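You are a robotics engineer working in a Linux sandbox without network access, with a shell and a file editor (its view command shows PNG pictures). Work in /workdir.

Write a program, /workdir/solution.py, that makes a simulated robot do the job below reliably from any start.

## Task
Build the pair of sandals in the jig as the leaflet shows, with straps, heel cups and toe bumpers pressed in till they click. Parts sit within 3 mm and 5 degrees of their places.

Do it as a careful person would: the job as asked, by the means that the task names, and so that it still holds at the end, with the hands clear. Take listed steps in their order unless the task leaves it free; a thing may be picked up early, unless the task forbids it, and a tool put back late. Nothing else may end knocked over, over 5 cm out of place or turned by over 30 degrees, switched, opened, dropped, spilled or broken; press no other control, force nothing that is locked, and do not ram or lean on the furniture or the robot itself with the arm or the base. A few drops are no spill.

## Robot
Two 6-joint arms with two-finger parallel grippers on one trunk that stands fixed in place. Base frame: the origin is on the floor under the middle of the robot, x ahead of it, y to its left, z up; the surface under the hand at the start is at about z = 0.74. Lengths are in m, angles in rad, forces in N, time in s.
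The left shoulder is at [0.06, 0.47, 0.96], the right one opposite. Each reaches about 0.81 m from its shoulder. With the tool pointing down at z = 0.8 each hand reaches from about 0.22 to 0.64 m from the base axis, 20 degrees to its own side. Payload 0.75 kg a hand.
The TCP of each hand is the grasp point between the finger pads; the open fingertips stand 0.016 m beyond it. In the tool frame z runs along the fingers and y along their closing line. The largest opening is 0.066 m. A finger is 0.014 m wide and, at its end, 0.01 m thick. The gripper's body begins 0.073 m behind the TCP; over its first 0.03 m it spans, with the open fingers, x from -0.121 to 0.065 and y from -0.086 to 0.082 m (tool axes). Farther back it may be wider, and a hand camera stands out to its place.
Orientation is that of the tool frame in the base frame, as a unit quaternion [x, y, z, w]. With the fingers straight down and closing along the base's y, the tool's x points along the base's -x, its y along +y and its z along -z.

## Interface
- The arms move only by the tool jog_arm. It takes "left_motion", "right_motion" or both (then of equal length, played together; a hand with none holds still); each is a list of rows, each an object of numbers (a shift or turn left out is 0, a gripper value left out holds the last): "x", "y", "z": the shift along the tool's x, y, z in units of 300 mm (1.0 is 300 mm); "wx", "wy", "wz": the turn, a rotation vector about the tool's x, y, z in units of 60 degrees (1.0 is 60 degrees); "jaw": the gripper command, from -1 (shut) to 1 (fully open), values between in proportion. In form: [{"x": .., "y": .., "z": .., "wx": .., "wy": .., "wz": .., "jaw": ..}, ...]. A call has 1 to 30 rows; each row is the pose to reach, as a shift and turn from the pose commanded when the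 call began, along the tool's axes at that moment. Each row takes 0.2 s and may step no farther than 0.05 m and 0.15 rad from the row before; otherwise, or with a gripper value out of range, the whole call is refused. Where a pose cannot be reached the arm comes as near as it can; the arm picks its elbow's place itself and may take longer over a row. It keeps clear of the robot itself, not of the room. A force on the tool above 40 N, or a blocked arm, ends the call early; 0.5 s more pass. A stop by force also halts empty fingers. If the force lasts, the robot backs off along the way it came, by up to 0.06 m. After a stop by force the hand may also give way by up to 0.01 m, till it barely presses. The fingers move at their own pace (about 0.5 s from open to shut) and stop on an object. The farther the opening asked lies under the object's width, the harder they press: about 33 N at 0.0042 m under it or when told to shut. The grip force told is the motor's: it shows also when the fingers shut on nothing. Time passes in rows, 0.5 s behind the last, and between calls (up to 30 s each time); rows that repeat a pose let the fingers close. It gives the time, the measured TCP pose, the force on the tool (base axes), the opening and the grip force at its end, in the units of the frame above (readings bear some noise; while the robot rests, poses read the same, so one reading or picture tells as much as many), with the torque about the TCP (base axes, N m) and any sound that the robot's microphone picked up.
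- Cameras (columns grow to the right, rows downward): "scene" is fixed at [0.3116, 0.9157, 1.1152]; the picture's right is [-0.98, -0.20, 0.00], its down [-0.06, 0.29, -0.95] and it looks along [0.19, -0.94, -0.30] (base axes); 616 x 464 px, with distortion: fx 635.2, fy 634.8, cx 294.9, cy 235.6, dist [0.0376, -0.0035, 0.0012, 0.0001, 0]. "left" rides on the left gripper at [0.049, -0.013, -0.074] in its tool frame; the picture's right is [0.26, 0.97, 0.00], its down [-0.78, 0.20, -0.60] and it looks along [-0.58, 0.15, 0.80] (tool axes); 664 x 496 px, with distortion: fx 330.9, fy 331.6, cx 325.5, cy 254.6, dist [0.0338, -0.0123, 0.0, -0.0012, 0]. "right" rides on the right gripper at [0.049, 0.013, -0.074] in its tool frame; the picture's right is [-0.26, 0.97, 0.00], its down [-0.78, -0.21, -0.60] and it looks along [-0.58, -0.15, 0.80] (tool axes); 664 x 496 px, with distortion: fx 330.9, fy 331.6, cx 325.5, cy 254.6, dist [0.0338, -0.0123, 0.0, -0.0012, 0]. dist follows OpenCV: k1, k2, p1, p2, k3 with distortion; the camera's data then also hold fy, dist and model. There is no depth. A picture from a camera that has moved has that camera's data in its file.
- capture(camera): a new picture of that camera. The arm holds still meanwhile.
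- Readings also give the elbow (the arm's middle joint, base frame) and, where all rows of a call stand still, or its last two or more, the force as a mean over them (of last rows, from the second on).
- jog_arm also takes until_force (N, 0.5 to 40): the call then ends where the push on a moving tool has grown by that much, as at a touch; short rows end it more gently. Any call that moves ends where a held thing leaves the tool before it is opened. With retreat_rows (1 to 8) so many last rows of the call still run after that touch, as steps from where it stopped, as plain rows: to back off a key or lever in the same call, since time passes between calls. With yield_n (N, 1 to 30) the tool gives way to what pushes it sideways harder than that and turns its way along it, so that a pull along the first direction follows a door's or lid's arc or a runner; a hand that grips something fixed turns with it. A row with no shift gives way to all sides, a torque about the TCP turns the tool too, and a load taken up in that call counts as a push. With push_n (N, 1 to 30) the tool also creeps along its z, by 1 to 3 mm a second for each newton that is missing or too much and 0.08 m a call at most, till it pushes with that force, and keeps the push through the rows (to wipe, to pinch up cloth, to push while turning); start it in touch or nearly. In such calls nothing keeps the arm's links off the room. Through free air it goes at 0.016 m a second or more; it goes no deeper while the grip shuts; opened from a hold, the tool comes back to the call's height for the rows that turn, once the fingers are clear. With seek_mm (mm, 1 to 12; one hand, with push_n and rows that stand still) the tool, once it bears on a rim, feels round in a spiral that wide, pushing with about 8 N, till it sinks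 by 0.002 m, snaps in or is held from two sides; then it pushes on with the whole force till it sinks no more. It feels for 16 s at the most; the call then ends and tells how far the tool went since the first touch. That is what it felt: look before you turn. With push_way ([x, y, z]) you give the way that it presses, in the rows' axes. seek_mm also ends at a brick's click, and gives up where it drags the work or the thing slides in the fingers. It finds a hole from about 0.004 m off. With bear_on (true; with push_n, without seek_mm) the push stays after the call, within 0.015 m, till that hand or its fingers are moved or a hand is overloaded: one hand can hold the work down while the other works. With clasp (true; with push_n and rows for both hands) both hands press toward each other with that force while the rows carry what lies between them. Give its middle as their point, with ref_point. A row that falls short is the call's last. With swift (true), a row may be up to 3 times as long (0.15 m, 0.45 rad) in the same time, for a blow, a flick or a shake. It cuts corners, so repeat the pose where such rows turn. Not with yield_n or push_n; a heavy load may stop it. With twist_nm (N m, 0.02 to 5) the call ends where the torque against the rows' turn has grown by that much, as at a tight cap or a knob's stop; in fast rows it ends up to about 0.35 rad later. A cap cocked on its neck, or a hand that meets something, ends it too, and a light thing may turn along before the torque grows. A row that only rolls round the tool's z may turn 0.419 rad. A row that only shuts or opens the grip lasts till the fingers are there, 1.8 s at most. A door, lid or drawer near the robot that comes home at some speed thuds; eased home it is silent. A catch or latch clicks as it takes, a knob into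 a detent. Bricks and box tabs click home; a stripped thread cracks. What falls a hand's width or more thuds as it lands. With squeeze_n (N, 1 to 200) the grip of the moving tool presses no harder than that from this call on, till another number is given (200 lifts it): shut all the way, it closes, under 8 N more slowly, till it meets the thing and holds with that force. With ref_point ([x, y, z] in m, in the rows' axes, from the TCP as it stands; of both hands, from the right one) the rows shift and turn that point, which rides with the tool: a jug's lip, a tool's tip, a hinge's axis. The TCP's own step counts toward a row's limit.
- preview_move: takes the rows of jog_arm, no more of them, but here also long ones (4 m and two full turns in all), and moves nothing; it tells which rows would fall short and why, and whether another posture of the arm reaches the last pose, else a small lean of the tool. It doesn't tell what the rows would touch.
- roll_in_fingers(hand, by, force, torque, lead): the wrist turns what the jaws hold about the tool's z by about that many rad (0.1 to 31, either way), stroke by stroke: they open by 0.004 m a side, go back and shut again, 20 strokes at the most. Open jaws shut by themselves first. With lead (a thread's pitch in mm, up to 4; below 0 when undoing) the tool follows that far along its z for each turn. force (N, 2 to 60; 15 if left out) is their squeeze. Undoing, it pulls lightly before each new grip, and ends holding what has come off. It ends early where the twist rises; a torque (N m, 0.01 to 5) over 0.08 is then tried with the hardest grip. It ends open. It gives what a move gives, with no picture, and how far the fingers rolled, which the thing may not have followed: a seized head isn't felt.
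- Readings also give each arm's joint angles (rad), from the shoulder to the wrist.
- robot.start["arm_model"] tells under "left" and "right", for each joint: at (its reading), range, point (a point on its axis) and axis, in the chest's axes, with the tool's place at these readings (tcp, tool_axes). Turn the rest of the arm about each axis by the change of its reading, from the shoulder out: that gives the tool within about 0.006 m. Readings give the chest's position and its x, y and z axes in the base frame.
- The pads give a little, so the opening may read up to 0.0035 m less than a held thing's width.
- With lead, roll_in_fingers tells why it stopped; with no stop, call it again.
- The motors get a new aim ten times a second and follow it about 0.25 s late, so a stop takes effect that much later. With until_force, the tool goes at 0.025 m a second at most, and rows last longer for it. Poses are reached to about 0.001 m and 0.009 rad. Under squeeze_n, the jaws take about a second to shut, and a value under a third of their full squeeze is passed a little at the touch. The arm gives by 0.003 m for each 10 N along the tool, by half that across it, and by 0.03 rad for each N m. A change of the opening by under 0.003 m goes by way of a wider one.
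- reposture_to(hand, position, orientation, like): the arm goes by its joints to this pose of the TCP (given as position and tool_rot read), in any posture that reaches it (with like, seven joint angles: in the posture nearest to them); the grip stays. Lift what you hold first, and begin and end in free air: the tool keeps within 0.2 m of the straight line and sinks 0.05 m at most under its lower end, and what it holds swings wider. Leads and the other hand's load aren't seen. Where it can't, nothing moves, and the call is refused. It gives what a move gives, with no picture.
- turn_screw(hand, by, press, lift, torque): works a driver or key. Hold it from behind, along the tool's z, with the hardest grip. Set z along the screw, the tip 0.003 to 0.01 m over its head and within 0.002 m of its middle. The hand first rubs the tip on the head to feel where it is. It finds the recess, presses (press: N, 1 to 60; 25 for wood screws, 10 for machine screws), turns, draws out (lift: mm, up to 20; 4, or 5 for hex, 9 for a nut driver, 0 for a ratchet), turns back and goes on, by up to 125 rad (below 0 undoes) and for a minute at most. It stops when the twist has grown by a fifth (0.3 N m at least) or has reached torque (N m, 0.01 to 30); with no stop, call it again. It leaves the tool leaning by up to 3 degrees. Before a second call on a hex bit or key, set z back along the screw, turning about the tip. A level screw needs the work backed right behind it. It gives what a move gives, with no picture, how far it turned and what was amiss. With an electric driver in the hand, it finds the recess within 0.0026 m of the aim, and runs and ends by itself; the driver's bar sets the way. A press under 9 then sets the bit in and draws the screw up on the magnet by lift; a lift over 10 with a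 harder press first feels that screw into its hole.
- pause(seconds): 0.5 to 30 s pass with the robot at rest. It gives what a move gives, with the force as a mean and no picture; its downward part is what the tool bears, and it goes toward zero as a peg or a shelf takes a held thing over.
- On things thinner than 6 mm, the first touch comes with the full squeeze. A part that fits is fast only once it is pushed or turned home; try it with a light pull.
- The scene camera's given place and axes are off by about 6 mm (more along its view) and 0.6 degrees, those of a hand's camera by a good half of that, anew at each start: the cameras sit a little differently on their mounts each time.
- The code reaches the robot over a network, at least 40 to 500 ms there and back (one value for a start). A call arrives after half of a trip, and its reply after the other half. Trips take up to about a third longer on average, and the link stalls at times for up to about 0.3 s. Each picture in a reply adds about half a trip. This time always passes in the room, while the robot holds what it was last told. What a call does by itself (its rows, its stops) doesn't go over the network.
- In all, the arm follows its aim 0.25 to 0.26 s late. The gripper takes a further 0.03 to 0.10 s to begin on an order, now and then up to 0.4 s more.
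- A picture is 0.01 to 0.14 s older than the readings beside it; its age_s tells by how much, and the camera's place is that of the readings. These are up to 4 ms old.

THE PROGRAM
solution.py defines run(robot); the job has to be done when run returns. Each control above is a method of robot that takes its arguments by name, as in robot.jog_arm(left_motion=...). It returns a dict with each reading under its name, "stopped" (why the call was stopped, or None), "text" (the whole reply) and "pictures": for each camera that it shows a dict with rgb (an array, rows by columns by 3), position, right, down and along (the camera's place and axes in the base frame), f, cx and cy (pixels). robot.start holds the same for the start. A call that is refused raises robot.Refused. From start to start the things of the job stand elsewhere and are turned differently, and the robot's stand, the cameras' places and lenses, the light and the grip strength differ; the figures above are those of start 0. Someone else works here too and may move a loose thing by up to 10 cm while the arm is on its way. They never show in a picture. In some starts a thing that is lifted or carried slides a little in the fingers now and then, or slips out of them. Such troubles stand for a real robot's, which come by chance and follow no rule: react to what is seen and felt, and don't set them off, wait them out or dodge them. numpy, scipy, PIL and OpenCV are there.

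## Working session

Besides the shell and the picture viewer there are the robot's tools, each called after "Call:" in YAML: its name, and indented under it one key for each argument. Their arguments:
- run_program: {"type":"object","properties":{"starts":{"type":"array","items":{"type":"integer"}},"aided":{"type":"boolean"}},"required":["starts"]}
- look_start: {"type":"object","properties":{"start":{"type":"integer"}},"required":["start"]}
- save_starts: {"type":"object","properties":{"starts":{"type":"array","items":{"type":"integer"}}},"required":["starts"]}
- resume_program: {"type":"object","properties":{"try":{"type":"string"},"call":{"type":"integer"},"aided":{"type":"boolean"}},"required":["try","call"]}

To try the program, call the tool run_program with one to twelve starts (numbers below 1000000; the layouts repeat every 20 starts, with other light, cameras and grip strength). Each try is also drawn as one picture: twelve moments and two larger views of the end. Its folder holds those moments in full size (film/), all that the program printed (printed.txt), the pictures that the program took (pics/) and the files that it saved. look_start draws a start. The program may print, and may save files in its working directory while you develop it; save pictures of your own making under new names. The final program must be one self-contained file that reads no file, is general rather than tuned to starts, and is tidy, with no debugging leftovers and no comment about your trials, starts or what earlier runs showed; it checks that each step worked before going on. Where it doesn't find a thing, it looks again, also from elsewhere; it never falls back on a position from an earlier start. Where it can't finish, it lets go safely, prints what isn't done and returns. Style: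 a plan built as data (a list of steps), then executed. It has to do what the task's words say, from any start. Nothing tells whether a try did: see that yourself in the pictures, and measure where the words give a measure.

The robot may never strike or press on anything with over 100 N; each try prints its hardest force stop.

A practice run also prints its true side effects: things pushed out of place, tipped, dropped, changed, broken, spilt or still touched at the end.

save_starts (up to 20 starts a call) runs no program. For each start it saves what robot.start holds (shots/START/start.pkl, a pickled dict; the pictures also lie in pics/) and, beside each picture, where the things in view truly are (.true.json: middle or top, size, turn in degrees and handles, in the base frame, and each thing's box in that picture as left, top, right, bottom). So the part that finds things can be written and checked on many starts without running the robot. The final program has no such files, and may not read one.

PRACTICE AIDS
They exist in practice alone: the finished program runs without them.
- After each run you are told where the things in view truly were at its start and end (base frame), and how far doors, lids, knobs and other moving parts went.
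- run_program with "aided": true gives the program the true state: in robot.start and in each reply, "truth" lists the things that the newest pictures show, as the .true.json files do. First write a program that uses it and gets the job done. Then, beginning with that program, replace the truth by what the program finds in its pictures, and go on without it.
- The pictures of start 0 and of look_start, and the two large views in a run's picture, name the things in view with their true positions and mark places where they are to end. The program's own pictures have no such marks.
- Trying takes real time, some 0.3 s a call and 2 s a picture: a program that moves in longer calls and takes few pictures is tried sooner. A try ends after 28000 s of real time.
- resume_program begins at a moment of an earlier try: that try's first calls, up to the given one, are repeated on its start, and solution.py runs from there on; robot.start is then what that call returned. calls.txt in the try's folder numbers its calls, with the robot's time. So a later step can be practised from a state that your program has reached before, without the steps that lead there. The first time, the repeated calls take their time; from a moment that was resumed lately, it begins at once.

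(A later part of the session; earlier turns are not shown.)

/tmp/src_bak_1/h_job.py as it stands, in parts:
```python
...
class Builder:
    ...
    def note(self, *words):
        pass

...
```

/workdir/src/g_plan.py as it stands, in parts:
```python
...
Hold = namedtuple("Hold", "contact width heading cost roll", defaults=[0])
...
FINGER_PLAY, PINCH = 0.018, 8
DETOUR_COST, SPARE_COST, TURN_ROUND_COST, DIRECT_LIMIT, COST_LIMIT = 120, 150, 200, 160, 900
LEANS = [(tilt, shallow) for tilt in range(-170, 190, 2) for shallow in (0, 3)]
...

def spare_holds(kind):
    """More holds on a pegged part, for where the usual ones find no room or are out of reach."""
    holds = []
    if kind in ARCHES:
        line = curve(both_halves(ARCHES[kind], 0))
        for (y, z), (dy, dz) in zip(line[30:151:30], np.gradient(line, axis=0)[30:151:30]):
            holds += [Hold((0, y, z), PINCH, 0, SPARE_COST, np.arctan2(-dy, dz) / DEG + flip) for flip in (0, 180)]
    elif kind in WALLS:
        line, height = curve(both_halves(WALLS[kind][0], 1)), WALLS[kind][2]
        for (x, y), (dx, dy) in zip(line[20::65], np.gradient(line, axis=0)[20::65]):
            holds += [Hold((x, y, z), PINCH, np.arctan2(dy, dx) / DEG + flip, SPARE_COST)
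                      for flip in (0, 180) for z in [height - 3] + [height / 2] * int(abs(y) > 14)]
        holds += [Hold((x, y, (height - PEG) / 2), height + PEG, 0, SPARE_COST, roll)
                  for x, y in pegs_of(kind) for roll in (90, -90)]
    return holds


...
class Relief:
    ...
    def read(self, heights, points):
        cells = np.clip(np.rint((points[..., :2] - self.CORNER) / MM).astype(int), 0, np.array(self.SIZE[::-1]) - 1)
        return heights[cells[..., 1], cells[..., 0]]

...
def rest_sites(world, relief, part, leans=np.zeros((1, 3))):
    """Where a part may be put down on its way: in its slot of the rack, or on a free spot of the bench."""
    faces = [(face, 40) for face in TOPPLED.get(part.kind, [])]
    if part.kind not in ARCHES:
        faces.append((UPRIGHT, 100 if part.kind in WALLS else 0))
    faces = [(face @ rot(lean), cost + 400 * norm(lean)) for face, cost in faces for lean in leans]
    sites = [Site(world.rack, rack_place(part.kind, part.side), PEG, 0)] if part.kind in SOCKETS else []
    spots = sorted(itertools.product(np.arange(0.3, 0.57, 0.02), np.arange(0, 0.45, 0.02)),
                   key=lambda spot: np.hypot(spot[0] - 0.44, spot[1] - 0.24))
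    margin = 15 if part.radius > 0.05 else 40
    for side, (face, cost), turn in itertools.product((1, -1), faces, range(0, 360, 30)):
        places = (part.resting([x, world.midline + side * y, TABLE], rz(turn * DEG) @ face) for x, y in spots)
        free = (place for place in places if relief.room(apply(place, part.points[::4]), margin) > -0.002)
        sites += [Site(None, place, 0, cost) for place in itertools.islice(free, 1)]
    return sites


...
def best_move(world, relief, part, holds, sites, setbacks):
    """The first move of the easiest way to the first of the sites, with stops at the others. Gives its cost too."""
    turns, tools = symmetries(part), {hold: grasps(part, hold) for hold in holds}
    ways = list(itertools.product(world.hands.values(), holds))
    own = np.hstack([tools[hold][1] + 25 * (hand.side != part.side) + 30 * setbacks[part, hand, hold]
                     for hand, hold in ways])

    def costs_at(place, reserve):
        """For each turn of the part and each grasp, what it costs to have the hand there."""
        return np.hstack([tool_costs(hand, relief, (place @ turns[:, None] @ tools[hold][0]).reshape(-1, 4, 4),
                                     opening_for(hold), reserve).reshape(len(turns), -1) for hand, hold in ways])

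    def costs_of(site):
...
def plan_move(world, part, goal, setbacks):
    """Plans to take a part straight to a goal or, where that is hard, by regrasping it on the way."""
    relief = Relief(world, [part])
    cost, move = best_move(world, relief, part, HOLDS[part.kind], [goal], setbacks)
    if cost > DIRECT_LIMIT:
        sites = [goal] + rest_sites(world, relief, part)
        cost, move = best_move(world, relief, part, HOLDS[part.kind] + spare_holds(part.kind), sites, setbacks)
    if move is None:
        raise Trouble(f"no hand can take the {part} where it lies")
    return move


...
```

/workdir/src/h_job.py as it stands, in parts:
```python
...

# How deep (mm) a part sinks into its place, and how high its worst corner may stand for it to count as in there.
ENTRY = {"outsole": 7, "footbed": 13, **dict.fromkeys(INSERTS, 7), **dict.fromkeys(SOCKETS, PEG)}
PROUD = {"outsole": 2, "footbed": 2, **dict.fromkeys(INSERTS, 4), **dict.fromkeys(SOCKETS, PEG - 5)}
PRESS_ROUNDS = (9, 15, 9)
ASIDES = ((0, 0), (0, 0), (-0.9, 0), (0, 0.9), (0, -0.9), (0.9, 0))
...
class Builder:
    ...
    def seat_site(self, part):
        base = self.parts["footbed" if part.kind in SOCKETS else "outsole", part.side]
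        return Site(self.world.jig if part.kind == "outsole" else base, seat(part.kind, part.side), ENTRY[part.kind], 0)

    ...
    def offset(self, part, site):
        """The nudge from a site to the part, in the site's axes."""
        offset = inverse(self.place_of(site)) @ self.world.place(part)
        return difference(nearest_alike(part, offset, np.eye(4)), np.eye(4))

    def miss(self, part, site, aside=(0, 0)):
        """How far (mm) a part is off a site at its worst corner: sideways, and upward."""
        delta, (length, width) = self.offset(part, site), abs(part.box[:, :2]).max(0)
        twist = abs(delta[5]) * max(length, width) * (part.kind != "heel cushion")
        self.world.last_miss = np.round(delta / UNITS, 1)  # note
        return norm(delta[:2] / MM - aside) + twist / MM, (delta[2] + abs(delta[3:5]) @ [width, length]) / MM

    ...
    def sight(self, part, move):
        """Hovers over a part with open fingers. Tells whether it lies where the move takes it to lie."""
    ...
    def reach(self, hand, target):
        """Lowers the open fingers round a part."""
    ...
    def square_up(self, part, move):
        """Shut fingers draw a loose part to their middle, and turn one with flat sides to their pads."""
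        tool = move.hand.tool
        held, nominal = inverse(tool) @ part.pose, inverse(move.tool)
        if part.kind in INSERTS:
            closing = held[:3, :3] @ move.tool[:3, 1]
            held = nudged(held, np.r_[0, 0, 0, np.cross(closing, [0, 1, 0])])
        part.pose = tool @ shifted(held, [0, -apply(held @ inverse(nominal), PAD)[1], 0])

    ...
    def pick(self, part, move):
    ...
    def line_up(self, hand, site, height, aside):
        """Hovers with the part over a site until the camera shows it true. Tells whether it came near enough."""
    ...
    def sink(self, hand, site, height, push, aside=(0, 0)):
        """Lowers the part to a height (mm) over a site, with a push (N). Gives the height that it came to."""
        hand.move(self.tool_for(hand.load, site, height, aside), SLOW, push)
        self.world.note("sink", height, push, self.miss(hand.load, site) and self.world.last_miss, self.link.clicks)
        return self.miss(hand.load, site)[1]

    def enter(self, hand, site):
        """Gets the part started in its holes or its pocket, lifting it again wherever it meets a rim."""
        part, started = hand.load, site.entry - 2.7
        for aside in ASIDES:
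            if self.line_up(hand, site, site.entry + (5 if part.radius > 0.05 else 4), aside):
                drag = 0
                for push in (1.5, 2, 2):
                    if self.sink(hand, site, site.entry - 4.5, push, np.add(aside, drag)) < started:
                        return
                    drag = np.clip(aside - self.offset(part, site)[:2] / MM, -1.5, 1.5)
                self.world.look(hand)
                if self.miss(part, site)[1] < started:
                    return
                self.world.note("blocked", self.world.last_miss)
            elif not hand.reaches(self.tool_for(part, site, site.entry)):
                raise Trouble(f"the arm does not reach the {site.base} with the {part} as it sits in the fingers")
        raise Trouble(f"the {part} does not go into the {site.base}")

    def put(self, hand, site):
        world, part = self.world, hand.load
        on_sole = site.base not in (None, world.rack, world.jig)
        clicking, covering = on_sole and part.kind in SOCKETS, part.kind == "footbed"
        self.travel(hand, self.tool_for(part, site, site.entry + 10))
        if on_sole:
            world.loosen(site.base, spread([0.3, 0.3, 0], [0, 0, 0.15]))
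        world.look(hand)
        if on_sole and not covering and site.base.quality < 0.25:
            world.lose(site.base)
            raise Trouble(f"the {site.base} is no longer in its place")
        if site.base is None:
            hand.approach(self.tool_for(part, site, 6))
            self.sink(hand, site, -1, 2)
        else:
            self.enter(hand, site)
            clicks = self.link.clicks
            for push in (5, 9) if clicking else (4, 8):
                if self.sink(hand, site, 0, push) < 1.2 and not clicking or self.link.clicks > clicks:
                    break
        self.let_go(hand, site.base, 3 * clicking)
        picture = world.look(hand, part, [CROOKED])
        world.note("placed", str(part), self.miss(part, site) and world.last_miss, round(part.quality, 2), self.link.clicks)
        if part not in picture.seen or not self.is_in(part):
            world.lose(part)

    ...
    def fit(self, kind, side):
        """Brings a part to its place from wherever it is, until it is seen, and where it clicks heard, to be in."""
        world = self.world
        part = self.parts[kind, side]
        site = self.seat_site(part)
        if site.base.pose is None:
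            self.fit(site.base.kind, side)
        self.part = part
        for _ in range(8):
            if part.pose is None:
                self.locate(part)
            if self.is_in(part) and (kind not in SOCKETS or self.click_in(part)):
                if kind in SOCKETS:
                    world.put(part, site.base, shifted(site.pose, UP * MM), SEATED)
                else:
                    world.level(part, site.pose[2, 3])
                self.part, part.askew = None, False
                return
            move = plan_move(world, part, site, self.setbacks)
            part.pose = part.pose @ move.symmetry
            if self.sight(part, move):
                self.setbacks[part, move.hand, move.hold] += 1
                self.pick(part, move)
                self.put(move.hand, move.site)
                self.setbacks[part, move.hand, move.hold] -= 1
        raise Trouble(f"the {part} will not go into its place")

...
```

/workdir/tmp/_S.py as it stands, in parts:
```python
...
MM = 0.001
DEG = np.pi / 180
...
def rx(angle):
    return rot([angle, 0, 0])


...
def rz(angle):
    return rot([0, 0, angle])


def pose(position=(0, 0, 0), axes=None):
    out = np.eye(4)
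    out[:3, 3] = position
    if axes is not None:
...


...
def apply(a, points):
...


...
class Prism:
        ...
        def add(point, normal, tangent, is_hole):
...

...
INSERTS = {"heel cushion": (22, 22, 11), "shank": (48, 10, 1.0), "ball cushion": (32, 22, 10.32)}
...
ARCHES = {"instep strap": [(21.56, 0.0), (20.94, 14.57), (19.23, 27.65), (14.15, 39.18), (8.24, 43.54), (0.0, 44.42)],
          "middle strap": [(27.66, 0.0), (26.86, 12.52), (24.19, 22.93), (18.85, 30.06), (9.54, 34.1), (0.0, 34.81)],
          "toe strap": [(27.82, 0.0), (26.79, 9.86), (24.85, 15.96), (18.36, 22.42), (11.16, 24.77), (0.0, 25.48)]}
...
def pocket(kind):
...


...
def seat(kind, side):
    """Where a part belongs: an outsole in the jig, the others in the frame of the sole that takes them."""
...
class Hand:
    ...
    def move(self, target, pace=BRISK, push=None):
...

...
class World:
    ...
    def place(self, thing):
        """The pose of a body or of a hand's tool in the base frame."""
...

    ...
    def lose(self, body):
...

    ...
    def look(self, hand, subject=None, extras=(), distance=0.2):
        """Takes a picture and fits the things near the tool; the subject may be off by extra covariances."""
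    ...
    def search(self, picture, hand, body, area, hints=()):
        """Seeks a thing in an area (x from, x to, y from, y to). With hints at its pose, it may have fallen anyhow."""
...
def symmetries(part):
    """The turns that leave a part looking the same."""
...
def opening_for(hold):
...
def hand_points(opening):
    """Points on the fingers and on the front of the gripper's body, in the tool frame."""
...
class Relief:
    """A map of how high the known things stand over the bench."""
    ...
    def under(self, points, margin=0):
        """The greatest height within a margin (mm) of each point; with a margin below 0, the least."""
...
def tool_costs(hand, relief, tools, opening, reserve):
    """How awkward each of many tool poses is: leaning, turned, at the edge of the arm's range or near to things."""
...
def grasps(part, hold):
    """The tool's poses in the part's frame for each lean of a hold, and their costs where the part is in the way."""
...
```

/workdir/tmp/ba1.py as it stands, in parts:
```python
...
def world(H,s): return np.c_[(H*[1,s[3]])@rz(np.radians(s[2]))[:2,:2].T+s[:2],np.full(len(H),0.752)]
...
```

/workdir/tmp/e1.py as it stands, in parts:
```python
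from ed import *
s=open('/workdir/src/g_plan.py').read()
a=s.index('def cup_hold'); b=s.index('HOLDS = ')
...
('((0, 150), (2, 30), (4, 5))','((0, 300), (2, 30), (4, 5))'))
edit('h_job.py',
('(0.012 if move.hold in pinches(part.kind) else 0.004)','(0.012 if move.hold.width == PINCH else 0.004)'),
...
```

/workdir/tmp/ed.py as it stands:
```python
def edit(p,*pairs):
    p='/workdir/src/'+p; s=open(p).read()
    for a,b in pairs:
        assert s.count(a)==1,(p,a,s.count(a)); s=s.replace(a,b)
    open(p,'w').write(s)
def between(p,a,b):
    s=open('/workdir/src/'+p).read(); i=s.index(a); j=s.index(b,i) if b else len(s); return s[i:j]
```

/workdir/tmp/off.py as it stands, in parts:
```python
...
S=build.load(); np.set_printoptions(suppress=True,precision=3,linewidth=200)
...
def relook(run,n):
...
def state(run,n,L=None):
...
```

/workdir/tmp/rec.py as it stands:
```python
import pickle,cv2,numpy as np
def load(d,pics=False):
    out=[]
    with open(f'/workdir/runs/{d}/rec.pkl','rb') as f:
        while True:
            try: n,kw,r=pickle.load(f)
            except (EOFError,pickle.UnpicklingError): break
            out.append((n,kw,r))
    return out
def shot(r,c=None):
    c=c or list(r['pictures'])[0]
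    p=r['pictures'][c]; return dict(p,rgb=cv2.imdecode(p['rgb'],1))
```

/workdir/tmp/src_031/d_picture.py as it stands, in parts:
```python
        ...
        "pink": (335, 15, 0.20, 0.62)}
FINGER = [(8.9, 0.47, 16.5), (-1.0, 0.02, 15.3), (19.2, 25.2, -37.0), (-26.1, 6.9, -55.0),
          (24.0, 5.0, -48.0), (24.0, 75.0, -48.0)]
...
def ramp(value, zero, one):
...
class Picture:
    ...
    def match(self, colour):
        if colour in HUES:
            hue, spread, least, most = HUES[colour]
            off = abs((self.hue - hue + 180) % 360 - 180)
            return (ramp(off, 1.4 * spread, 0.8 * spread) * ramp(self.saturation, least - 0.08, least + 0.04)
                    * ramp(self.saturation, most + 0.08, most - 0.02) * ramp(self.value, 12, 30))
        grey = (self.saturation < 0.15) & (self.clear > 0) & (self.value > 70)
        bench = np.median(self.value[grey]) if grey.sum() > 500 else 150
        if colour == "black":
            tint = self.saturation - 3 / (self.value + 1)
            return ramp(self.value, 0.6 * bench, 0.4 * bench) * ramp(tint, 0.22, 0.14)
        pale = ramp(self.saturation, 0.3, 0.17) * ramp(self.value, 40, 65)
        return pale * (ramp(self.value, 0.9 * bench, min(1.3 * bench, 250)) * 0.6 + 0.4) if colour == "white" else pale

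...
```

```bash
cd /workdir && cp -r src tmp/src_033 && cd tmp && cat > e34.py <<'E'
from ed import edit
edit('d_picture.py',
("""            off = abs((self.hue - hue + 180) % 360 - 180)
""","""            off = abs((self.hue - hue + 180) % 360 - 180)
            least = least * (1 - GLARE * ramp(self.value, 170, 220))
"""),
("""FINGER = [(8.9""","""GLARE = 0.18
FINGER = [(8.9"""))
edit('g_plan.py',
('''def spare_holds(kind):
    """More holds on a pegged part, for where the usual ones find no room or are out of reach."""
    holds = []
    if kind in ARCHES:
''','''def spare_holds(part):
    """More holds, for where the usual ones find no room or are out of reach."""
    kind, holds = part.kind, []
    if kind in INSERTS:
        _, width, height = np.ptp(part.box, axis=0) / MM
        holds += [Hold((0, 0, height / 2), np.hypot(width, height) - 1, 0, SPARE_COST, np.arctan2(height, width) / DEG)]
    elif kind in ARCHES:
'''),
("spare_holds(part.kind), sites","spare_holds(part), sites"),
("""    if part.kind not in ARCHES:
        faces.append""","""    if part.kind in INSERTS:
        faces += [(rx(way * 45 * DEG), ON_EDGE_COST) for way in (1, -1)]
    if part.kind not in ARCHES:
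        faces.append"""),
("DETOUR_COST, SPARE_COST, TURN_ROUND_COST, DIRECT_LIMIT, COST_LIMIT = 120, 150, 200, 160, 900",
 "DETOUR_COST, SPARE_COST, ON_EDGE_COST, TURN_ROUND_COST = 120, 150, 100, 200\nDIRECT_LIMIT, COST_LIMIT = 160, 900"),
("30 * setbacks[part, hand, hold]","30 * setbacks[part, hand, hold] ** 2"))
edit('h_job.py',
('''    def enter(self, hand, site):
        """Gets the part started in its holes or its pocket, lifting it again wherever it meets a rim."""
        part, started = hand.load, site.entry - 2.7
        for aside in ASIDES:
            if self.line_up(hand, site, site.entry + (5 if part.radius > 0.05 else 4), aside):
                drag = 0
                for push in (1.5, 2, 2):
                    if self.sink(hand, site, site.entry - 4.5, push, np.add(aside, drag)) < started:
                        return
                    drag = np.clip(aside - self.offset(part, site)[:2] / MM, -1.5, 1.5)
                self.world.look(hand)
                if self.miss(part, site)[1] < started:
                    return
                self.world.note("blocked", self.world.last_miss)
''','''    def start_in(self, hand, site, aside):
        """Lowers the part lightly into the mouth of its holes or its pocket. Tells whether it went in."""
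        drag = 0
        for push in (1.5, 2, 2):
            if self.sink(hand, site, site.entry - 4.5, push, np.add(aside, drag)) < site.entry - STARTED:
                return True
            drag = np.clip(aside - self.offset(hand.load, site)[:2] / MM, -1.5, 1.5)
        self.world.look(hand)
        return self.miss(hand.load, site)[1] < site.entry - STARTED

    def push_down(self, hand, site, clicking):
        """Pushes the started part down. Tells whether it has stayed in."""
        clicks = self.link.clicks
        for push in (5, 9) if clicking else (4, 8):
            height = self.sink(hand, site, 0, push)
            if height < 1.2 and not clicking or self.link.clicks > clicks:
                return True
        return height < site.entry - STARTED + 0.5

    def enter(self, hand, site, clicking):
        """Gets the part into its holes or its pocket, lifting it again wherever it meets a rim."""
        part = hand.load
        for aside in ASIDES:
            if self.line_up(hand, site, site.entry + (5 if part.radius > 0.05 else 4), aside):
                if self.start_in(hand, site, aside) and self.push_down(hand, site, clicking):
                    return
                self.world.note("blocked", self.world.last_miss)
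'''),
('''            self.enter(hand, site)
            clicks = self.link.clicks
            for push in (5, 9) if clicking else (4, 8):
                if self.sink(hand, site, 0, push) < 1.2 and not clicking or self.link.clicks > clicks:
                    break
''','''            self.enter(hand, site, clicking)
'''),
("""# How deep (mm) a part sinks into its place, and how high its worst corner may stand for it to count as in there.
""","""# How deep (mm) a part sinks into its place, how deep it has to be to count as started, and how high its worst corner
# may stand for it to count as in there.
"""),
("""PROUD = {""","""STARTED = 2.7
PROUD = {"""),
('''            if self.sight(part, move):
                self.setbacks[part, move.hand, move.hold] += 1
                self.pick(part, move)
                self.put(move.hand, move.site)
                self.setbacks[part, move.hand, move.hold] -= 1
''','''            grasp = part, move.hand, move.hold
            if self.sight(part, move):
                self.setbacks[grasp] += 1
                self.pick(part, move)
                self.put(move.hand, move.site)
                self.setbacks[grasp] -= 1
            elif part.askew:
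                self.setbacks[grasp] += 1
'''))
E
python e34.py && cat > d78c.py <<'E'
from off import *
import time
B,T=state('033_start78',161)
W=B.world; part=T['left ball cushion']
t=time.time(); m=S.plan_move(W,part,B.seat_site(part),B.setbacks); print(time.time()-t)
print(np.round(W.place(part)@m.symmetry@m.tool,3)); print(np.round(m.site.pose@m.tool,3))
B,T,h,p,shot,go=relook('033_start77',401); go(); print(T['left middle strap'].quality)
E
python d78c.py
# how often would the new re-enter rule fire in earlier runs?
cd /workdir && python - <<'E'
import glob,re
for f in sorted(glob.glob('runs/02[5-9]*/log.txt')+glob.glob('runs/03*/log.txt')):
    L=open(f).read().splitlines(); kind=None
    for i,l in enumerate(L):
        if ' placed ' in l:
            kind=' '.join(l.split(' placed ')[1].split('[')[0].split()[1:])
            j=i-1
            while j>0 and '!!' in L[j]: j-=1
            m=re.search(r'sink 0 (\d+) \[(.*?)\]',L[j])
            if m:
                v=[float(x) for x in m.group(2).split()]
                lim={'outsole':4.8,'footbed':10.8,'shank':4.8,'heel cushion':4.8,'ball cushion':4.8}.get(kind,8)
                if v[2]>lim-1.8: print(f.split('/')[1],kind,L[j],l.split(kind)[1])
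E
grep -n "^PEG\|PEG =" src/*.py
```

```text
plan left ball cushion left [  0   0  14  32 -90   0] (20, 0) cost 756 start 382 end 349 site 0 1 
plan left ball cushion left [  0   0  14  32 -90   0] (6, 0) cost 542 start 375 end 5 site 38 97 
35.080830335617065
[[ 0.087  0.989  0.121  0.493]
 [ 0.65   0.036 -0.759  0.008]
 [-0.755  0.145 -0.64   0.777]
 [ 0.     0.     0.     1.   ]]
[[-0.497  0.866  0.052  0.441]
 [ 0.861  0.5   -0.091  0.153]
 [-0.105  0.    -0.995  0.766]
 [ 0.     0.     0.     1.   ]]
0.5135724105535521
025_start33 heel cup [83] sink 0 8 [-0.7  4.1 19.   0.4 -0.8  0.7] 0  [-2.5  4.3 17.7  0.2 -0.1  1.3] 0.93 0
027_start37 outsole [49] sink 0 8 [ 0.9  1.6  4.4  0.3 -0.2  0.1] 0  [ 0.3  0.5 -0.  -0.1  0.  -0.2] 0.86 0
033_start78 ball cushion [132] sink 0 8 [ 0.9 -3.2  6.  -0.6 -0.1 -0.1] 0  [  4.4  -2.    5.8 -36.2 -16.6  -3.6] 0.87 0
src/c_models.py:24:SOLE_HEIGHT, TREAD, PEG = 12.0, 5.0, 17.53
src/c_models.py:25:PEG_WIDTH, HOLE_WIDTH, POCKET_PLAY, STRAP_THICKNESS = 5.6, 6.35, 0.82, (6.61, 4.79)
```

```bash
cd /workdir/tmp && cat > d78.py <<'E'
from off import *
B,T=state('033_start78',161)
W=B.world; part=T['left ball cushion']; hand=T['left']
rel=S.Relief(W,[part])
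for hold in S.spare_holds(part):
  print(hold)
  tools,costs=S.grasps(part,hold)
  for k,turn in enumerate(S.symmetries(part)):
    for i,(tilt,sh) in enumerate(S.LEANS):
        if tilt%10==0:
            t=W.place(part)@turn@tools[i]
            pts=S.apply(t,S.hand_points(S.opening_for(hold)))
            r=pts[:,2]-rel.under(pts,0); j=np.argmin(r)
            c=S.tool_costs(hand,rel,t[None],S.opening_for(hold),0.012)
            if c[0]<700: print(k,tilt,sh,np.round(t[:3,2],2),round(c[0]),round(r[j]*1000,1),np.round(pts[j],4))
E
python d78.py
```

```text
Hold(contact=(0, 0, np.float64(10.0)), width=np.float64(28.732137494637012), heading=0, cost=150, roll=np.float64(42.27368900609374))
0 10 0 [ 0.32 -0.01 -0.95] 7 1.0 [0.49  0.026 0.758]
0 10 3 [ 0.32 -0.01 -0.95] 7 3.8 [0.489 0.026 0.761]
0 20 0 [ 0.48 -0.01 -0.88] 12 0.3 [0.491 0.026 0.757]
0 20 3 [ 0.48 -0.01 -0.88] 12 2.9 [0.489 0.026 0.76 ]
0 30 0 [ 0.62  0.   -0.78] 352 -0.2 [0.492 0.026 0.756]
0 30 3 [ 0.62  0.   -0.78] 17 2.1 [0.49  0.026 0.759]
0 40 0 [ 0.75  0.01 -0.66] 357 -0.5 [0.493 0.026 0.756]
0 40 3 [ 0.75  0.01 -0.66] 22 1.5 [0.491 0.026 0.758]
2 150 0 [ 0.62  0.   -0.78] 400 -0.2 [0.492 0.026 0.756]
2 150 3 [ 0.62  0.   -0.78] 65 2.1 [0.49  0.026 0.759]
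2 160 0 [ 0.48 -0.01 -0.88] 60 0.3 [0.491 0.026 0.757]
2 160 3 [ 0.48 -0.01 -0.88] 60 2.9 [0.489 0.026 0.76 ]
2 170 0 [ 0.32 -0.01 -0.95] 55 1.0 [0.49  0.026 0.758]
2 170 3 [ 0.32 -0.01 -0.95] 55 3.8 [0.489 0.026 0.761]
```

```bash
cd /workdir/tmp && cat > e35.py <<'E'
from ed import edit
edit('g_plan.py',
("""    if part.kind in INSERTS:
        faces += [(rx(way * 45 * DEG), ON_EDGE_COST) for way in (1, -1)]
""","""    if part.kind in INSERTS and 0.3 < world.place(part)[2, 2] < 0.95:
        faces.append((world.place(part)[:3, :3], 100))
"""),
("DETOUR_COST, SPARE_COST, ON_EDGE_COST, TURN_ROUND_COST = 120, 150, 100, 200\nDIRECT_LIMIT, COST_LIMIT = 160, 900",
 "DETOUR_COST, SPARE_COST, TURN_ROUND_COST, DIRECT_LIMIT, COST_LIMIT = 120, 150, 200, 160, 900"),
("np.hypot(width, height) - 1, 0, SPARE_COST,","np.hypot(width, height) - 1, 0, 50,"))
E
python e35.py; python d78c.py; cat > d78d.py <<'E'
from off import *
import time
B,T=state('033_start78',161)
W=B.world; part=T['left heel cushion']
W.lose(T['left ball cushion'])
for ang in (0,90):
    p0=W.place(T['left outsole'])@S.seat('heel cushion',1)
    R=S.rz(ang*S.DEG)@S.rx(-0.75)
    c=p0[:3,3]+S.rz(ang*S.DEG)@[0,0.003,0.0135]
    W.put(part,None,S.pose(c-R@[0,0,0.01],R),S.NOTHING); part.askew=True
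    t=time.time(); m=S.plan_move(W,part,B.seat_site(part),B.setbacks); print(time.time()-t)
E
python d78d.py
```

```text
plan left ball cushion left [  0   0  14  32 -90   0] (20, 0) cost 756 start 382 end 349 site 0 1 
plan left ball cushion left [ 0.  0. 10. 29.  0. 42.] (10, 0) cost 489 start 7 end 9 site 23 73 
36.52719688415527
[[-0.948 -0.033  0.315  0.494]
 [-0.039  0.999 -0.013 -0.002]
 [-0.315 -0.025 -0.949  0.776]
 [ 0.     0.     0.     1.   ]]
[[-0.508  0.849  0.146  0.44 ]
 [ 0.802  0.528 -0.28   0.156]
 [-0.315 -0.025 -0.949  0.768]
 [ 0.     0.     0.     1.   ]]
0.5135724105535521
plan left heel cushion left [ 0  0 14 22  0  0] (38, 0) cost 65 start 51 end 14 site 0 1 
4.141363620758057
plan left heel cushion left [ 0  0 14 22  0  0] (6, 0) cost 22 start 20 end 2 site 0 1 
4.524594068527222
```

```bash
cd /workdir && python mk.py resume 033_start78 144
```

```text
resume at call 143 step 10
2041 lines
```

Call:
resume_program:
  try: "033_start78"
  call: 143
  aided: true

```text
start 78: the program ran to its end; ended at 1315 s after 421 calls; force stops 0; side effects: none; picture: runs/034_start78/film.png
truly, at the start (base frame, m): left outsole middle [0.493, 0.152, 0.746], turned -3.0 degrees; left footbed middle [0.488, 0.265, 0.746], turned 4.0 degrees; heel cushion middle [0.342, 0.258, 0.75], turned 2.0 degrees; ball cushion middle [0.453, 0.375, 0.75], turned 11.0 degrees; shank middle [0.564, 0.366, 0.747], turned 3.0 degrees; right outsole middle [0.453, -0.256, 0.746], turned 1.0 degrees; right footbed middle [0.428, -0.363, 0.746], turned -4.0 degrees; heel cushion middle [0.404, -0.493, 0.75], turned -11.0 degrees; ball cushion middle [0.464, -0.489, 0.75], turned -38.0 degrees; shank middle [0.491, -0.439, 0.747],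 turned 25.0 degrees; heel cup middle [0.64, -0.007, 0.77], turned 0.0 degrees; toe bumper middle [0.64, 0.076, 0.762], turned 0.0 degrees; instep strap middle [0.64, 0.159, 0.777], turned 0.0 degrees; middle strap middle [0.64, 0.242, 0.772], turned 0.0 degrees; toe strap middle [0.64, 0.325, 0.768], turned 0.0 degrees; heel cup middle [0.64, -0.093, 0.77], turned 0.0 degrees
truly, at the end (base frame, m): left outsole middle [0.464, 0.01, 0.751], turned 0.0 degrees; left footbed middle [0.464, 0.01, 0.763], turned 0.0 degrees; heel cushion middle [0.4, 0.012, 0.76], turned 7.0 degrees; ball cushion middle [0.501, 0.01, 0.76], turned 1.0 degrees; right outsole middle [0.464, -0.11, 0.751], turned -1.0 degrees; right footbed middle [0.464, -0.11, 0.763], turned -1.0 degrees; heel cushion middle [0.4, -0.112, 0.76], turned -10.0 degrees; ball cushion middle [0.501, -0.11, 0.76], turned -1.0 degrees; heel cup middle [0.378, 0.012, 0.777], turned 0.0 degrees; toe bumper middle [0.551, 0.006, 0.769], turned 0.0 degrees; instep strap middle [0.451, 0.013, 0.784], turned 1.0 degrees; middle strap middle [0.483, 0.012, 0.779], turned 0.0 degrees; toe strap middle [0.515, 0.009, 0.774], turned 1.0 degrees; heel cup middle [0.378, -0.111, 0.777], turned -1.0 degrees; toe bumper middle [0.551, -0.106, 0.769], turned -1.0 degrees; instep strap middle [0.451, -0.112, 0.784], turned -1.0 degrees
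Trouble: the left hand did not get to the left ball cushion. Trouble: the right footbed slipped from the fingers. Both sandals are built.
calls 421 pics 105 real 1097 cpu 315
```

```bash
cd /workdir && head -60 runs/034_start78/log.txt | cut -c1-200; python mk.py resume 033_start77 401
```

```text
[0] == STEP fit ball cushion 1
[0] plan left ball cushion right [ 0  0 14 32 90  0] (60, 0) cost 785 start 366 end 368 site 0 1 
[0] plan left ball cushion left [ 0.  0. 10. 29.  0. 42.] (8, 0) cost 497 start 8 end 10 site 23 73 
[4] seen 0.93 [-1.2 -0.4 -0.5  4.6  2.9  0.1]
[5] reach [-2.3  4.6  3.4 -0.5 -0.3  0. ]
[6] reach [-5.3  8.6 -2.1  0.5  0.1  0.2]
[7] reach [-5.4  5.4 -0.9 -0.1 -0.1  0.2]
[8] reach [-5.5  4.7  0.1 -0.2  0.  -0.1]
[9] reach [-3.2  6.1 -0.1 -0.2 -0.1  0.2]
[10] reach [-6.   7.6 -1.5  0.5  0.1  0.1]
[11] reach [-5.   6.4 -1.2  0.2  0.2  0.1]
[12] reach [-5.7  8.3 -2.2  0.4  0.1  0.1]
Trouble: the left hand did not get to the left ball cushion.
[17] examine left ball cushion 0.89 [ 0.1 -0.6  0.2 -0.9  0.3 -0.1]
[19] examine left ball cushion 0.92 [-0.1  0.6  0.1 -0.2  0.4 -0.5]
[19] located left ball cushion True [ 0.4967 -0.0098  0.7564] [-40.  -8.  -1.]
[19] plan left ball cushion left [  0   0  14  32 -90   0] (20, 0) cost 754 start 380 end 349 site 0 1 
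[19] plan left ball cushion left [ 0.  0. 10. 29.  0. 42.] (18, 3) cost 496 start 12 end 16 site 14 73 
[21] seen 0.93 [-0.  -0.1  0.1 -0.  -0.2  0.1]
[22] reach [ 0.9 -0.2  2.5 -0.3  0.  -0. ]
[23] reach [ 1.3 -1.4  1.9 -0.4 -0.1  0.1]
[24] reach [-0.1  0.6  0.  -0.1  0.1  0. ]
[25] gap 0.0269 0.0287
[26] held 0.81 [-0.4  0.2 -0.2  0.   0.5  0.5]
[27]   draw 1.5 [-0.1 -3.4  8.2] 0.0269 [2.6, -3.8, -2.8]
[28]   draw 1.5 [ 0.5 -1.  16.4] 0.0269 [5.6, -9.1, -3.0]
[33] sink -1 2 [-1.   2.7 -0.3  0.4 -0.1 -0.1] 0
[35] placed left ball cushion [-2.4  5.7 -5.9 38.9  7.1  0.8] 0.98 0
[39] examine left ball cushion 0.98 [-0.   0.3  0.2 -0.   0.8  1.1]
[41] examine left ball cushion 0.95 [-0.4  0.5  0.   0.4  0.4  0.3]
[41] located left ball cushion False [0.442  0.1499 0.74  ] [-0. -0. 31.]
[41] plan left ball cushion left [ 0  0 14 22  0  0] (22, 0) cost 17 start 10 end 7 site 0 1 
[43] seen 0.98 [-0.4 -0.4  0.  -0.  -0.   0.2]
[44] reach [-0.6  0.8 -0.7  0.3  0.1 -0.1]
[45] gap 0.0211 0.022
[46] held 0.93 [-0.9 -0.  -1.3  0.   0.1  0. ]
[52] hover 1 [ 0.4  0.9 11.4  0.  -0.1  0.1] 0.91
[53] sink 2.5 1.5 [ 1.6 -2.2  6.5 -0.3 -0.4 -0. ] 0
[54] sink 2.5 2 [-0.7  0.5  2.4 -0.2 -0.3  0. ] 0
[55] sink 0 4 [ 0.9  0.9  0.9  0.  -0.2  0.2] 0
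[57] placed left ball cushion [ 0.9 -0.3 -0.3  0.4 -0.3 -0. ] 0.95 0
[57] == STEP fit heel cushion -1
[57] plan right heel cushion right [ 0  0 14 22  0  0] (10, 0) cost 0 start 0 end 0 site 0 1 
[60] seen 0.99 [-0.7  1.  -0.   0.  -0.  -0.7]
[61] reach [-1.3 -1.8 -0.4  0.   0.1 -0.1]
[62] gap 0.0207 0.022
[63] held 0.92 [-1.8 -0.5 -1.5  0.  -0.  -0. ]
[68] hover 0 [-0.2  0.7 11.1  0.2 -0.  -0.3] 0.84
[69] sink 2.5 1.5 [-0.1 -0.8  1.3 -0.1 -0.1  0.3] 0
[70] sink 0 4 [ 1.   1.   0.4  0.2 -0.1 -0.1] 0
[72] placed right heel cushion [ 1.5  0.6 -1.   0.2 -0.3 -0.1] 0.83 0
[72] == STEP fit ball cushion -1
[72] plan right ball cushion right [ 0  0 14 22  0  0] (10, 0) cost 6 start 5 end 1 site 0 1 
[75] seen 0.97 [ 0.4  1.   0.   0.  -0.  -0.5]
[76] reach [ 0.9 -0.9  0.9  0.1 -0.4 -0.3]
[77] gap 0.0209 0.022
[78] held 0.94 [ 1.5  0.   0.1 -0.  -0.3  0. ]
[85] hover 2 [ 0.   0.3 10.8 -0.1 -0.1  0. ] 0.9
[86] sink 2.5 1.5 [-0.6 -0.2  1.9 -0.   0.1  0.1] 0
[87] sink 0 4 [ 1.2  1.   0.1  0.1 -0.2 -0.1] 0
resume at call 400 step 22
2041 lines
```

Call:
resume_program:
  try: "033_start77"
  call: 400
  aided: true

```text
start 77: the program ran to its end; ended at 3200 s after 983 calls; force stops 1, the hardest at 40 N; side effects: none; picture: runs/035_start77/film.png
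truly, at the start (base frame, m): left outsole middle [0.461, 0.141, 0.746], turned 0.0 degrees; left footbed middle [0.445, 0.269, 0.746], turned 0.0 degrees; heel cushion middle [0.351, 0.368, 0.75], turned -12.0 degrees; ball cushion middle [0.441, 0.363, 0.75], turned 19.0 degrees; shank middle [0.552, 0.363, 0.747], turned 5.0 degrees; right outsole middle [0.441, -0.221, 0.746], turned -2.0 degrees; right footbed middle [0.44, -0.323, 0.746], turned 5.0 degrees; heel cushion middle [0.338, -0.48, 0.75], turned 11.0 degrees; ball cushion middle [0.448, -0.427, 0.75], turned 15.0 degrees; shank middle [0.522, -0.413, 0.747], turned -6.0 degrees; heel cup middle [0.64, -0.007, 0.77], turned 0.0 degrees; toe bumper middle [0.64, 0.076, 0.762], turned 0.0 degrees; instep strap middle [0.64, 0.159, 0.777], turned 0.0 degrees; middle strap middle [0.64, 0.242, 0.772], turned 0.0 degrees; toe strap middle [0.64, 0.325, 0.768], turned 0.0 degrees; heel cup middle [0.64, -0.093, 0.77], turned 0.0 degrees
truly, at the end (base frame, m): left outsole middle [0.464, 0.01, 0.751], turned 0.0 degrees; left footbed middle [0.464, 0.01, 0.763], turned 1.0 degrees; heel cushion middle [0.4, 0.012, 0.76], turned -2.0 degrees; ball cushion middle [0.501, 0.01, 0.76], turned 1.0 degrees; right outsole middle [0.465, -0.11, 0.751], turned 0.0 degrees; right footbed middle [0.465, -0.11, 0.763], turned 0.0 degrees; heel cushion middle [0.4, -0.112, 0.76], turned -1.0 degrees; ball cushion middle [0.501, -0.11, 0.76], turned 0.0 degrees; heel cup middle [0.378, 0.011, 0.777], turned 0.0 degrees; toe bumper middle [0.551, 0.006, 0.769], turned 0.0 degrees; instep strap middle [0.451, 0.012, 0.784], turned 1.0 degrees; middle strap middle [0.483, 0.012, 0.779], turned 0.0 degrees; toe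 strap middle [0.515, 0.009, 0.774], turned 2.0 degrees; heel cup middle [0.378, -0.112, 0.777], turned 0.0 degrees; toe bumper middle [0.551, -0.106, 0.77], turned 0.0 degrees; instep strap middle [0.451, -0.113, 0.784], turned 0.0 degrees
Trouble: the right footbed is no longer in its place. Trouble: the right heel cup does not go into the right footb Trouble: the left toe bumper is nowhere to be seen. Both sandals are built.
calls 983 pics 227 real 3445 cpu 833
```

```bash
cd /workdir; grep -v "  draw\|reach \|examine" runs/035_start77/log.txt | cut -c1-170 | head -230
```

```text
[0] == STEP fit middle strap 1
[0] plan left middle strap left [ 0  0 10 60  0  0] (-42, 0) cost 104 start 40 end 65 site 0 1 
[2] seen 0.42 [0.  0.4 0.  0.  0.  0. ]
[13] located left middle strap True [0.4232 0.1845 0.7484] [-22.  88.  22.]
[13] plan left middle strap left [ 0  0 10 60  0  0] (-44, 0) cost 134 start 39 end 66 site 0 1 
[18] seen 0.5 [-0.9  0.2  0.3  0.1  0.  -0.3]
[20] gap 0.0599 0.06
[21] held 0.63 [-3.5  3.8  4.6 -6.9 11.6 -1.2]
[33] hover 2 [-1.4  0.2 23.4 -4.6  3.4 -0.3] 0.69
[39] hover 4 [ 1.  -0.7 22.5 -0.9  0.1  0.2] 0.65
[44] hover 3 [-0.5 -0.4 22.7 -0.4  0.   0.3] 0.65
[45] sink 13.03 1.5 [ 0.3 -0.6 12.4 -0.3  0.1 -0. ] 5
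   !! [46] None snap  [-3.7, 4.5, 8.5] [0.6, 0.6, -0.4]
[46] sink 0 5 [ 0.3 -0.9  0.7  0.1 -0.3 -0.5] 6
[48] placed left middle strap [ 0.  -0.2  0.9  0.6 -0.2 -0.5] 0.89 6
[48] == STEP fit instep strap 1
[48] plan left instep strap left [ 0  0 14 48  0  0] (22, 0) cost 13 start 7 end 7 site 0 1 
[53] seen 0.83 [-0. -0.  0. -0. -0. -0.]
[56] gap 0.048 0.048
[57] held 0.77 [-1.6 -0.1 -5.3  0.3  0.5  0.5]
[71] hover 4 [ 1.3  0.1 21.4 -0.3 -0.1  0.2] 0.77
[75] hover 2 [-0.8  0.9 19.   0.2  0.3  0.1] 0.78
[77] hover 0 [ 0.1  0.4 21.4  0.1 -0.   0.2] 0.77
[78] sink 13.03 1.5 [ 1.5 -2.  19.4 -0.5 -0.5 -0. ] 6
[79] sink 13.03 2 [ 1.4 -1.5 18.1 -0.7 -0.7 -0.3] 6
[80] sink 13.03 2 [-1.6  1.5 11.9  0.   0.1 -0. ] 6
   !! [81] None snap  [-7.5, 8.7, 9.2] [0.1, 0.4, -1.4]
[81] sink 0 5 [-0.3  0.4  1.1 -0.1  0.   0. ] 7
   !! [82] None pop  [-0.1, -0.5, -2.1] [0.6, 0.5, 0.5]
[83] placed left instep strap [-0.1  0.1  0.9 -0.2 -0.   0.3] 0.77 6
[86] press left instep strap 0.76 [ 0.1 -1.9  7.3]
[87] press left instep strap 0.76 [-1.1  0.9  1.7]
   !! [88] None snap  [2.1, -2.2, 9.2] [0.7, -0.3, -0.5]
[88]   pushed 5 [ 0.1 -0.   0.5] 7
[89] == STEP fit toe strap -1
[89] plan right toe strap right [ 0  0  9 60  0  0] (10, 0) cost 36 start 36 end 1 site 0 1 
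[93] seen 0.83 [-0.2  0.  -0.   0.  -0.   0. ]
[96] gap 0.0595 0.06
[97] held 0.76 [-1.6  0.1 -0.3  0.   0.  -0.2]
[108] hover 0 [-0.1  0.6 19.9  0.4  0.6 -0. ] 0.79
[109] sink 13.03 1.5 [-2.2 -0.4 10.   0.2  0.5  0.2] 7
   !! [110] None snap  [0.4, -0.2, -0.1] [-2.5, -2.7, 7.8]
[110] sink 0 5 [-0.7  0.8  0.7  0.1  0.1  0.5] 8
[112] placed right toe strap [ 0.5 -0.1  0.8  0.1  0.3  0.2] 0.81 8
[112] == STEP fit middle strap -1
[112] plan right middle strap right [ 0  0 10 60  0  0] (10, 0) cost 6 start 6 end 1 site 0 1 
[116] seen 0.81 [-0.1  0.  -0.   0.  -0.   0.1]
[119] gap 0.0602 0.06
[120] held 0.71 [-2.1  0.2 -3.1 -0.3  0.5 -0.2]
[134] hover 4 [ 1.4 -1.1 22.9 -0.1 -0.2  0.1] 0.74
[138] hover 2 [ 0.1  1.2 22.6  0.1  0.  -0. ] 0.74
[141] hover 1 [ 0.3  0.5 20.7 -0.   0.  -0.1] 0.75
[142] sink 13.03 1.5 [ 0.9 -0.5 12.  -0.2  0.1 -0. ] 8
   !! [143] None snap  [0.6, 0.0, -0.4] [1.0, -0.9, 10.5]
[143] sink 0 5 [ 1.9 -0.1  2.3  0.  -0.3  0. ] 9
[145] placed right middle strap [ 0.8 -0.1  0.9  0.3 -0.3 -0.1] 0.84 9
[145] == STEP fit instep strap -1
[145] plan right instep strap right [ 0  0 14 48  0  0] (10, 0) cost 1 start 1 end 1 site 0 1 
[147] seen 0.81 [-0.1 -0.2 -0.   0.  -0.   0. ]
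[149] gap 0.0478 0.048
[150] held 0.72 [-2.6  0.3 -2.8 -0.4  0.6 -0. ]
[162] hover 2 [ 0.3 -0.6 21.4 -0.   0.1 -0.1] 0.78
[163] sink 13.03 1.5 [-0.1 -0.7 12.7  0.  -0.1  0.2] 9
[164] sink 0 5 [ 1.5  0.7  8.7 -0.2 -0.3 -0. ] 9
[165] sink 0 9 [ 2.   0.5  9.   0.2 -0.5  0.1] 9
[167] placed right instep strap [ 0.7  1.5  9.  -4.9  2.6  0.3] 0.76 9
[170] press right instep strap 0.75 [-0.2  0.3  8.2]
[171]   pushed 5 [4.  2.5 6.6] 9
[172]   pushed 9 [3.8 2.6 6.3] 9
[173]   pushed 15 [1.7 3.4 6.2] 9
[174]   pushed 22 [3.4 3.4 5.4] 9
[178] press right middle strap 0.74 [0.2 0.1 5.8]
[179]   pushed 5 [-0.2 -0.7 -0.5] 9
[180]   pushed 9 [-0.1 -0.8 -0. ] 9
[184] press right toe strap 0.78 [0.8 0.7 8.3]
[185]   pushed 5 [-1.6 -0.8 -1.2] 9
[186]   pushed 9 [-1.   0.4 -0.7] 9
[191] press right heel cup 0.0 [0.4 0.8 7.6]
[192]   pushed 5 [-2.9 -1.5 -5.5] 9
[193]   pushed 9 [-3.  -2.9 -5.2] 9
[198] press right toe bumper 0.01 [-0.3 -0.1  5.9]
[199]   pushed 5 [ -5.3  -3.6 -15.3] 9
[200]   pushed 9 [-0.8 -1.1 -7.8] 9
[206] press left instep strap 0.77 [-0.   0.2  4.9]
[207]   pushed 5 [-1.  -0.1  0.6] 9
[208]   pushed 9 [-0.   0.1  0.2] 9
[212] press left middle strap 0.79 [ 1.6 -0.2 10. ]
[213] press left middle strap 0.79 [-0.  -0.3  6.6]
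[214]   pushed 5 [-1.7 -0.2 -0.1] 9
[215]   pushed 9 [-0.3 -1.4 -0.1] 9
[219] press left toe strap 0.01 [ 2.5  0.8 12.8]
[220] press left toe strap 0.01 [ 2.3  1.2 12.7]
[221] press left toe strap 0.01 [ 4.5  0.8 13.3]
[222] press left toe strap 0.01 [ 2.3  0.1 13.2]
[223] press left toe strap 0.01 [ 4.4  0.1 13.7]
[224] press left toe strap 0.01 [ 2.4 -0.2 12.9]
[225]   pushed 5 [ 9.1  1.  13.9] 9
[226]   pushed 9 [10.8  1.5 13.9] 9
[227]   pushed 15 [12.   1.2 13.7] 9
[228]   pushed 22 [11.4  0.9 14. ] 9
[233] press left heel cup 0.0 [-1.6  0.5  4.5]
[234] press left heel cup 0.0 [-2.4  0.1  3.6]
[235] press left heel cup 0.0 [-2.3  0.9  4.7]
[236] press left heel cup 0.0 [-2.6  0.5  4.1]
[237] press left heel cup 0.0 [-1.  -0.5  7.4]
[238]   pushed 5 [-2.   2.8 -7.4] 9
[239]   pushed 9 [-1.7  2.4 -6. ] 9
[244] press left toe bumper 0.0 [0.2 1.2 4. ]
[245]   pushed 5 [ 1.9 -1.2  1.3] 9
[246]   pushed 9 [-0.2 -1.7  1.3] 9
[252] press right instep strap 0.76 [-0.1 -1.1  5.8]
[253]   pushed 5 [3.1 1.3 6.4] 9
[254]   pushed 9 [2.6 1.9 6. ] 9
[255]   pushed 15 [3.1 2.8 6.1] 9
[256]   pushed 22 [1.6 2.6 4.9] 9
[260] press right middle strap 0.76 [-0.5  0.5  7.9]
[261]   pushed 5 [-0.8 -0.7  0.4] 9
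[262]   pushed 9 [ 0.  -0.6 -0.7] 9
[263]   pushed 15 [-0.9  0.3 -0.7] 9
[267] press right toe strap 0.78 [-0.7 -0.7  5.1]
[268]   pushed 5 [-1.2 -1.2 -0.4] 9
[269]   pushed 9 [-0.3 -0.5 -0.5] 9
[270]   pushed 15 [-0.3 -0.6 -0.2] 9
[275] press right heel cup 0.0 [-0.2  1.   7.5]
[276]   pushed 5 [-3.  -2.2 -6. ] 9
[277]   pushed 9 [-3.7 -2.8 -5.6] 9
[278]   pushed 15 [-5.5 -4.  -4.1] 9
[283] press right toe bumper 0.01 [ 0.1 -0.8  7.3]
[284]   pushed 5 [ 0.1 -0.  -5.9] 9
[285]   pushed 9 [ -5.7  -2.1 -10.6] 9
[286]   pushed 15 [-4.5 -3.5 -9.4] 9
[292] press left instep strap 0.77 [-0.9  1.1  5.7]
[293] press left instep strap 0.77 [-1.6  0.3  4.6]
[294] press left instep strap 0.77 [-0.8 -1.   7.9]
[295]   pushed 5 [-0.9  0.2  0. ] 9
[296]   pushed 9 [-0.2  0.1  0.9] 9
[297]   pushed 15 [0.  0.1 0.2] 9
[301] press left middle strap 0.81 [ 0.7 -0.1  8.4]
[302]   pushed 5 [ 0.5  0.1 -0.7] 9
[303]   pushed 9 [ 0.7 -0.1 -1.2] 9
[304]   pushed 15 [ 1.2 -0.4 -0.4] 9
[308] press left toe strap 0.0 [ 2.8  0.2 12.2]
[309] press left toe strap 0.0 [ 2.7  0.1 11.9]
[310] press left toe strap 0.0 [ 1.8 -0.4 12.8]
[311] press left toe strap 0.0 [ 2.4 -0.2 12.3]
[312] press left toe strap 0.0 [ 3.  -0.5 13. ]
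[313] press left toe strap 0.0 [ 1.2 -0.7 12.2]
[314]   pushed 5 [ 6.6  0.5 13.2] 9
[315]   pushed 9 [ 7.5  0.8 12.8] 9
[316]   pushed 15 [ 8.3  0.4 13.8] 9
[317]   pushed 22 [ 8.5  0.6 14. ] 9
[321] press left heel cup 0.0 [-2.1 -1.   3.4]
[322] press left heel cup 0.0 [-1.3  0.7  3.4]
[323]   pushed 5 [ -4.2   5.1 -11.7] 9
[324]   pushed 9 [ -3.5   4.  -10.6] 9
[325]   pushed 15 [ -5.    3.9 -12.2] 9
[330] press left toe bumper 0.0 [-0.6  1.9  5.1]
[331] press left toe bumper 0.0 [-1.8  0.5  4.3]
[332] press left toe bumper 0.0 [-1.2  1.3  2.6]
[333] press left toe bumper 0.0 [ 0.1 -0.2  2.4]
[334]   pushed 5 [-0.6 -0.9  0.5] 9
[335]   pushed 9 [ 1.1 -1.2  0.1] 9
[336]   pushed 15 [-0.9  1.   1.3] 9
[341] press right instep strap 0.75 [-1.1  0.   5. ]
[342]   pushed 5 [-0.5  2.2  5.2] 9
[343]   pushed 9 [2.8 2.1 4.8] 9
[344]   pushed 15 [0.5 3.6 4.8] 9
[345]   pushed 22 [1.  3.6 4.6] 9
[349] press right middle strap 0.76 [-0.6 -0.3  6.3]
[350]   pushed 5 [-0.2 -1.2 -1. ] 9
[351]   pushed 9 [-0.8 -1.3 -0.8] 9
[355] press right toe strap 0.76 [-1.2 -2.8  2.3]
[356] press right toe strap 0.76 [0.7 0.5 4.4]
[357]   pushed 5 [-0.2 -0.1  0.5] 9
[358]   pushed 9 [ 0.5 -0.1  0.4] 9
[363] press right heel cup 0.0 [1.4 1.6 7.5]
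[364] press right heel cup 0.0 [-1.3 -0.3  5.4]
[365]   pushed 5 [-1.5 -2.3 -5. ] 9
[366]   pushed 9 [-0.8 -1.  -3. ] 9
[371] press right toe bumper 0.0 [-0.6 -0.4  5.6]
[372]   pushed 5 [-3.  -1.7 -9.9] 9
[373]   pushed 9 [ -4.2  -2.8 -10.7] 9
[379] press left instep strap 0.77 [ 0.2 -0.4  6.9]
[380]   pushed 5 [-1.3  1.6 -0.5] 9
[381]   pushed 9 [-0.4 -0.5  0.3] 9
[385] press left middle strap 0.82 [1.7 0.4 7.9]
[386] press left middle strap 0.82 [-1.2  1.8  4.5]
[387] press left middle strap 0.82 [-1.4  0.4  6. ]
[388]   pushed 5 [-0.3 -0.6  0.1] 9
[389]   pushed 9 [ 1.  -0.2 -0.8] 9
[393] press left toe strap 0.0 [ 3.  -1.1 10.8]
[394] press left toe strap 0.0 [-0.1 -1.8 11.2]
[395] press left toe strap 0.0 [-0.1 -1.8 11.2]
[396] press left toe strap 0.0 [ 1.2 -1.5 11.2]
[397]   pushed 5 [ 5.8 -0.6 11.2] 9
[398]   pushed 9 [ 5.4 -1.  11.4] 9
[399]   pushed 15 [ 5.4 -0.8 12. ] 9
[400]   pushed 22 [ 3.2 -2.1 11.6] 9
[404] press left heel cup 0.0 [0.6 0.8 7.9]
[405]   pushed 5 [-0.6  0.  -6.9] 9
[406]   pushed 9 [-3.   1.6 -7. ] 9
[411] press left toe bumper 0.0 [-2.2 -0.4  3.5]
[412] press left toe bumper 0.0 [-2.7  2.   0. ]
[413] press left toe bumper 0.0 [-0.1  0.4  7.2]
[414]   pushed 5 [2.  0.3 1.2] 9
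[415]   pushed 9 [-3.1  0.3  0.4] 9
[423] located right instep strap True [ 0.4492 -0.1114  0.7774] [-6.  2.  1.]
[423] plan right instep strap right [ 0  0 14 48  0  0] (10, 0) cost 11 start 11 end 1 site 0 1 
[425] seen 0.79 [-0.1  0.2 -0.   0.  -0.   0.2]
[427] gap 0.0477 0.048
[428] held 0.73 [ 1.3  0.1 -0.  -0.3 -2.  -0.7]
Trouble: the right footbed is no longer in its place.
[441] aside right instep strap 169 2 rack [0. 0. 0.]
[449] hover 3 [ 0.2 -0.1 20.6  0.   0.2 -0.1] 0.81
[450] sink 13.03 1.5 [ 0.1 -0.5 11.5  0.  -0.1 -0.1] 9
[451] sink 0 4 [ 0.3 -0.1 -1.  -0.1 -0.3  0.1] 9
[453] placed right instep strap [ 0.8 -0.7 -0.6  0.  -0.4  0.1] 0.83 9
[466] located right footbed True [ 0.4978 -0.1605  0.7625] [13.  2. 13.]
[466] plan right footbed right [-26.   0.   8.  54.   0.   0.] (22, 0) cost 368 start 361 end 7 site 0 1 
[466] plan right footbed right [-26.   0.   8.  54.   0.   0.] (22, 0) cost 368 start 361 end 7 site 0 25 
[469] seen 0.46 [-0.8  0.4 -0.1  0.1  0.   0.1]
[471] gap 0.0537 0.054
[472] held 0.59 [-0.2  0.  -0.3 -0.3  0.4 -0. ]
[483] hover 2 [ 0.3 -1.3 16.8 -0.1  0.1  0.2] 0.6
[489] hover 4 [-0.5 -1.  14.5 -0.2  8.2  0. ] 0.66
[495] hover 4 [-0.7  1.4 15.4  0.3  8.9  0.5] 0.61
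[500] hover 3 [-1.5 -0.9 15.4  0.1  8.6 -0.3] 0.59
[501] sink 8.5 1.5 [-0.4  0.5  7.5  0.1  0.1  0.2] 9
[502] sink 0 4 [ 0.1  0.8  3.6  0.1 -0.7 -0. ] 9
[503] sink 0 8 [ 0.6  0.5  3.   0.1 -0.5 -0.1] 9
```

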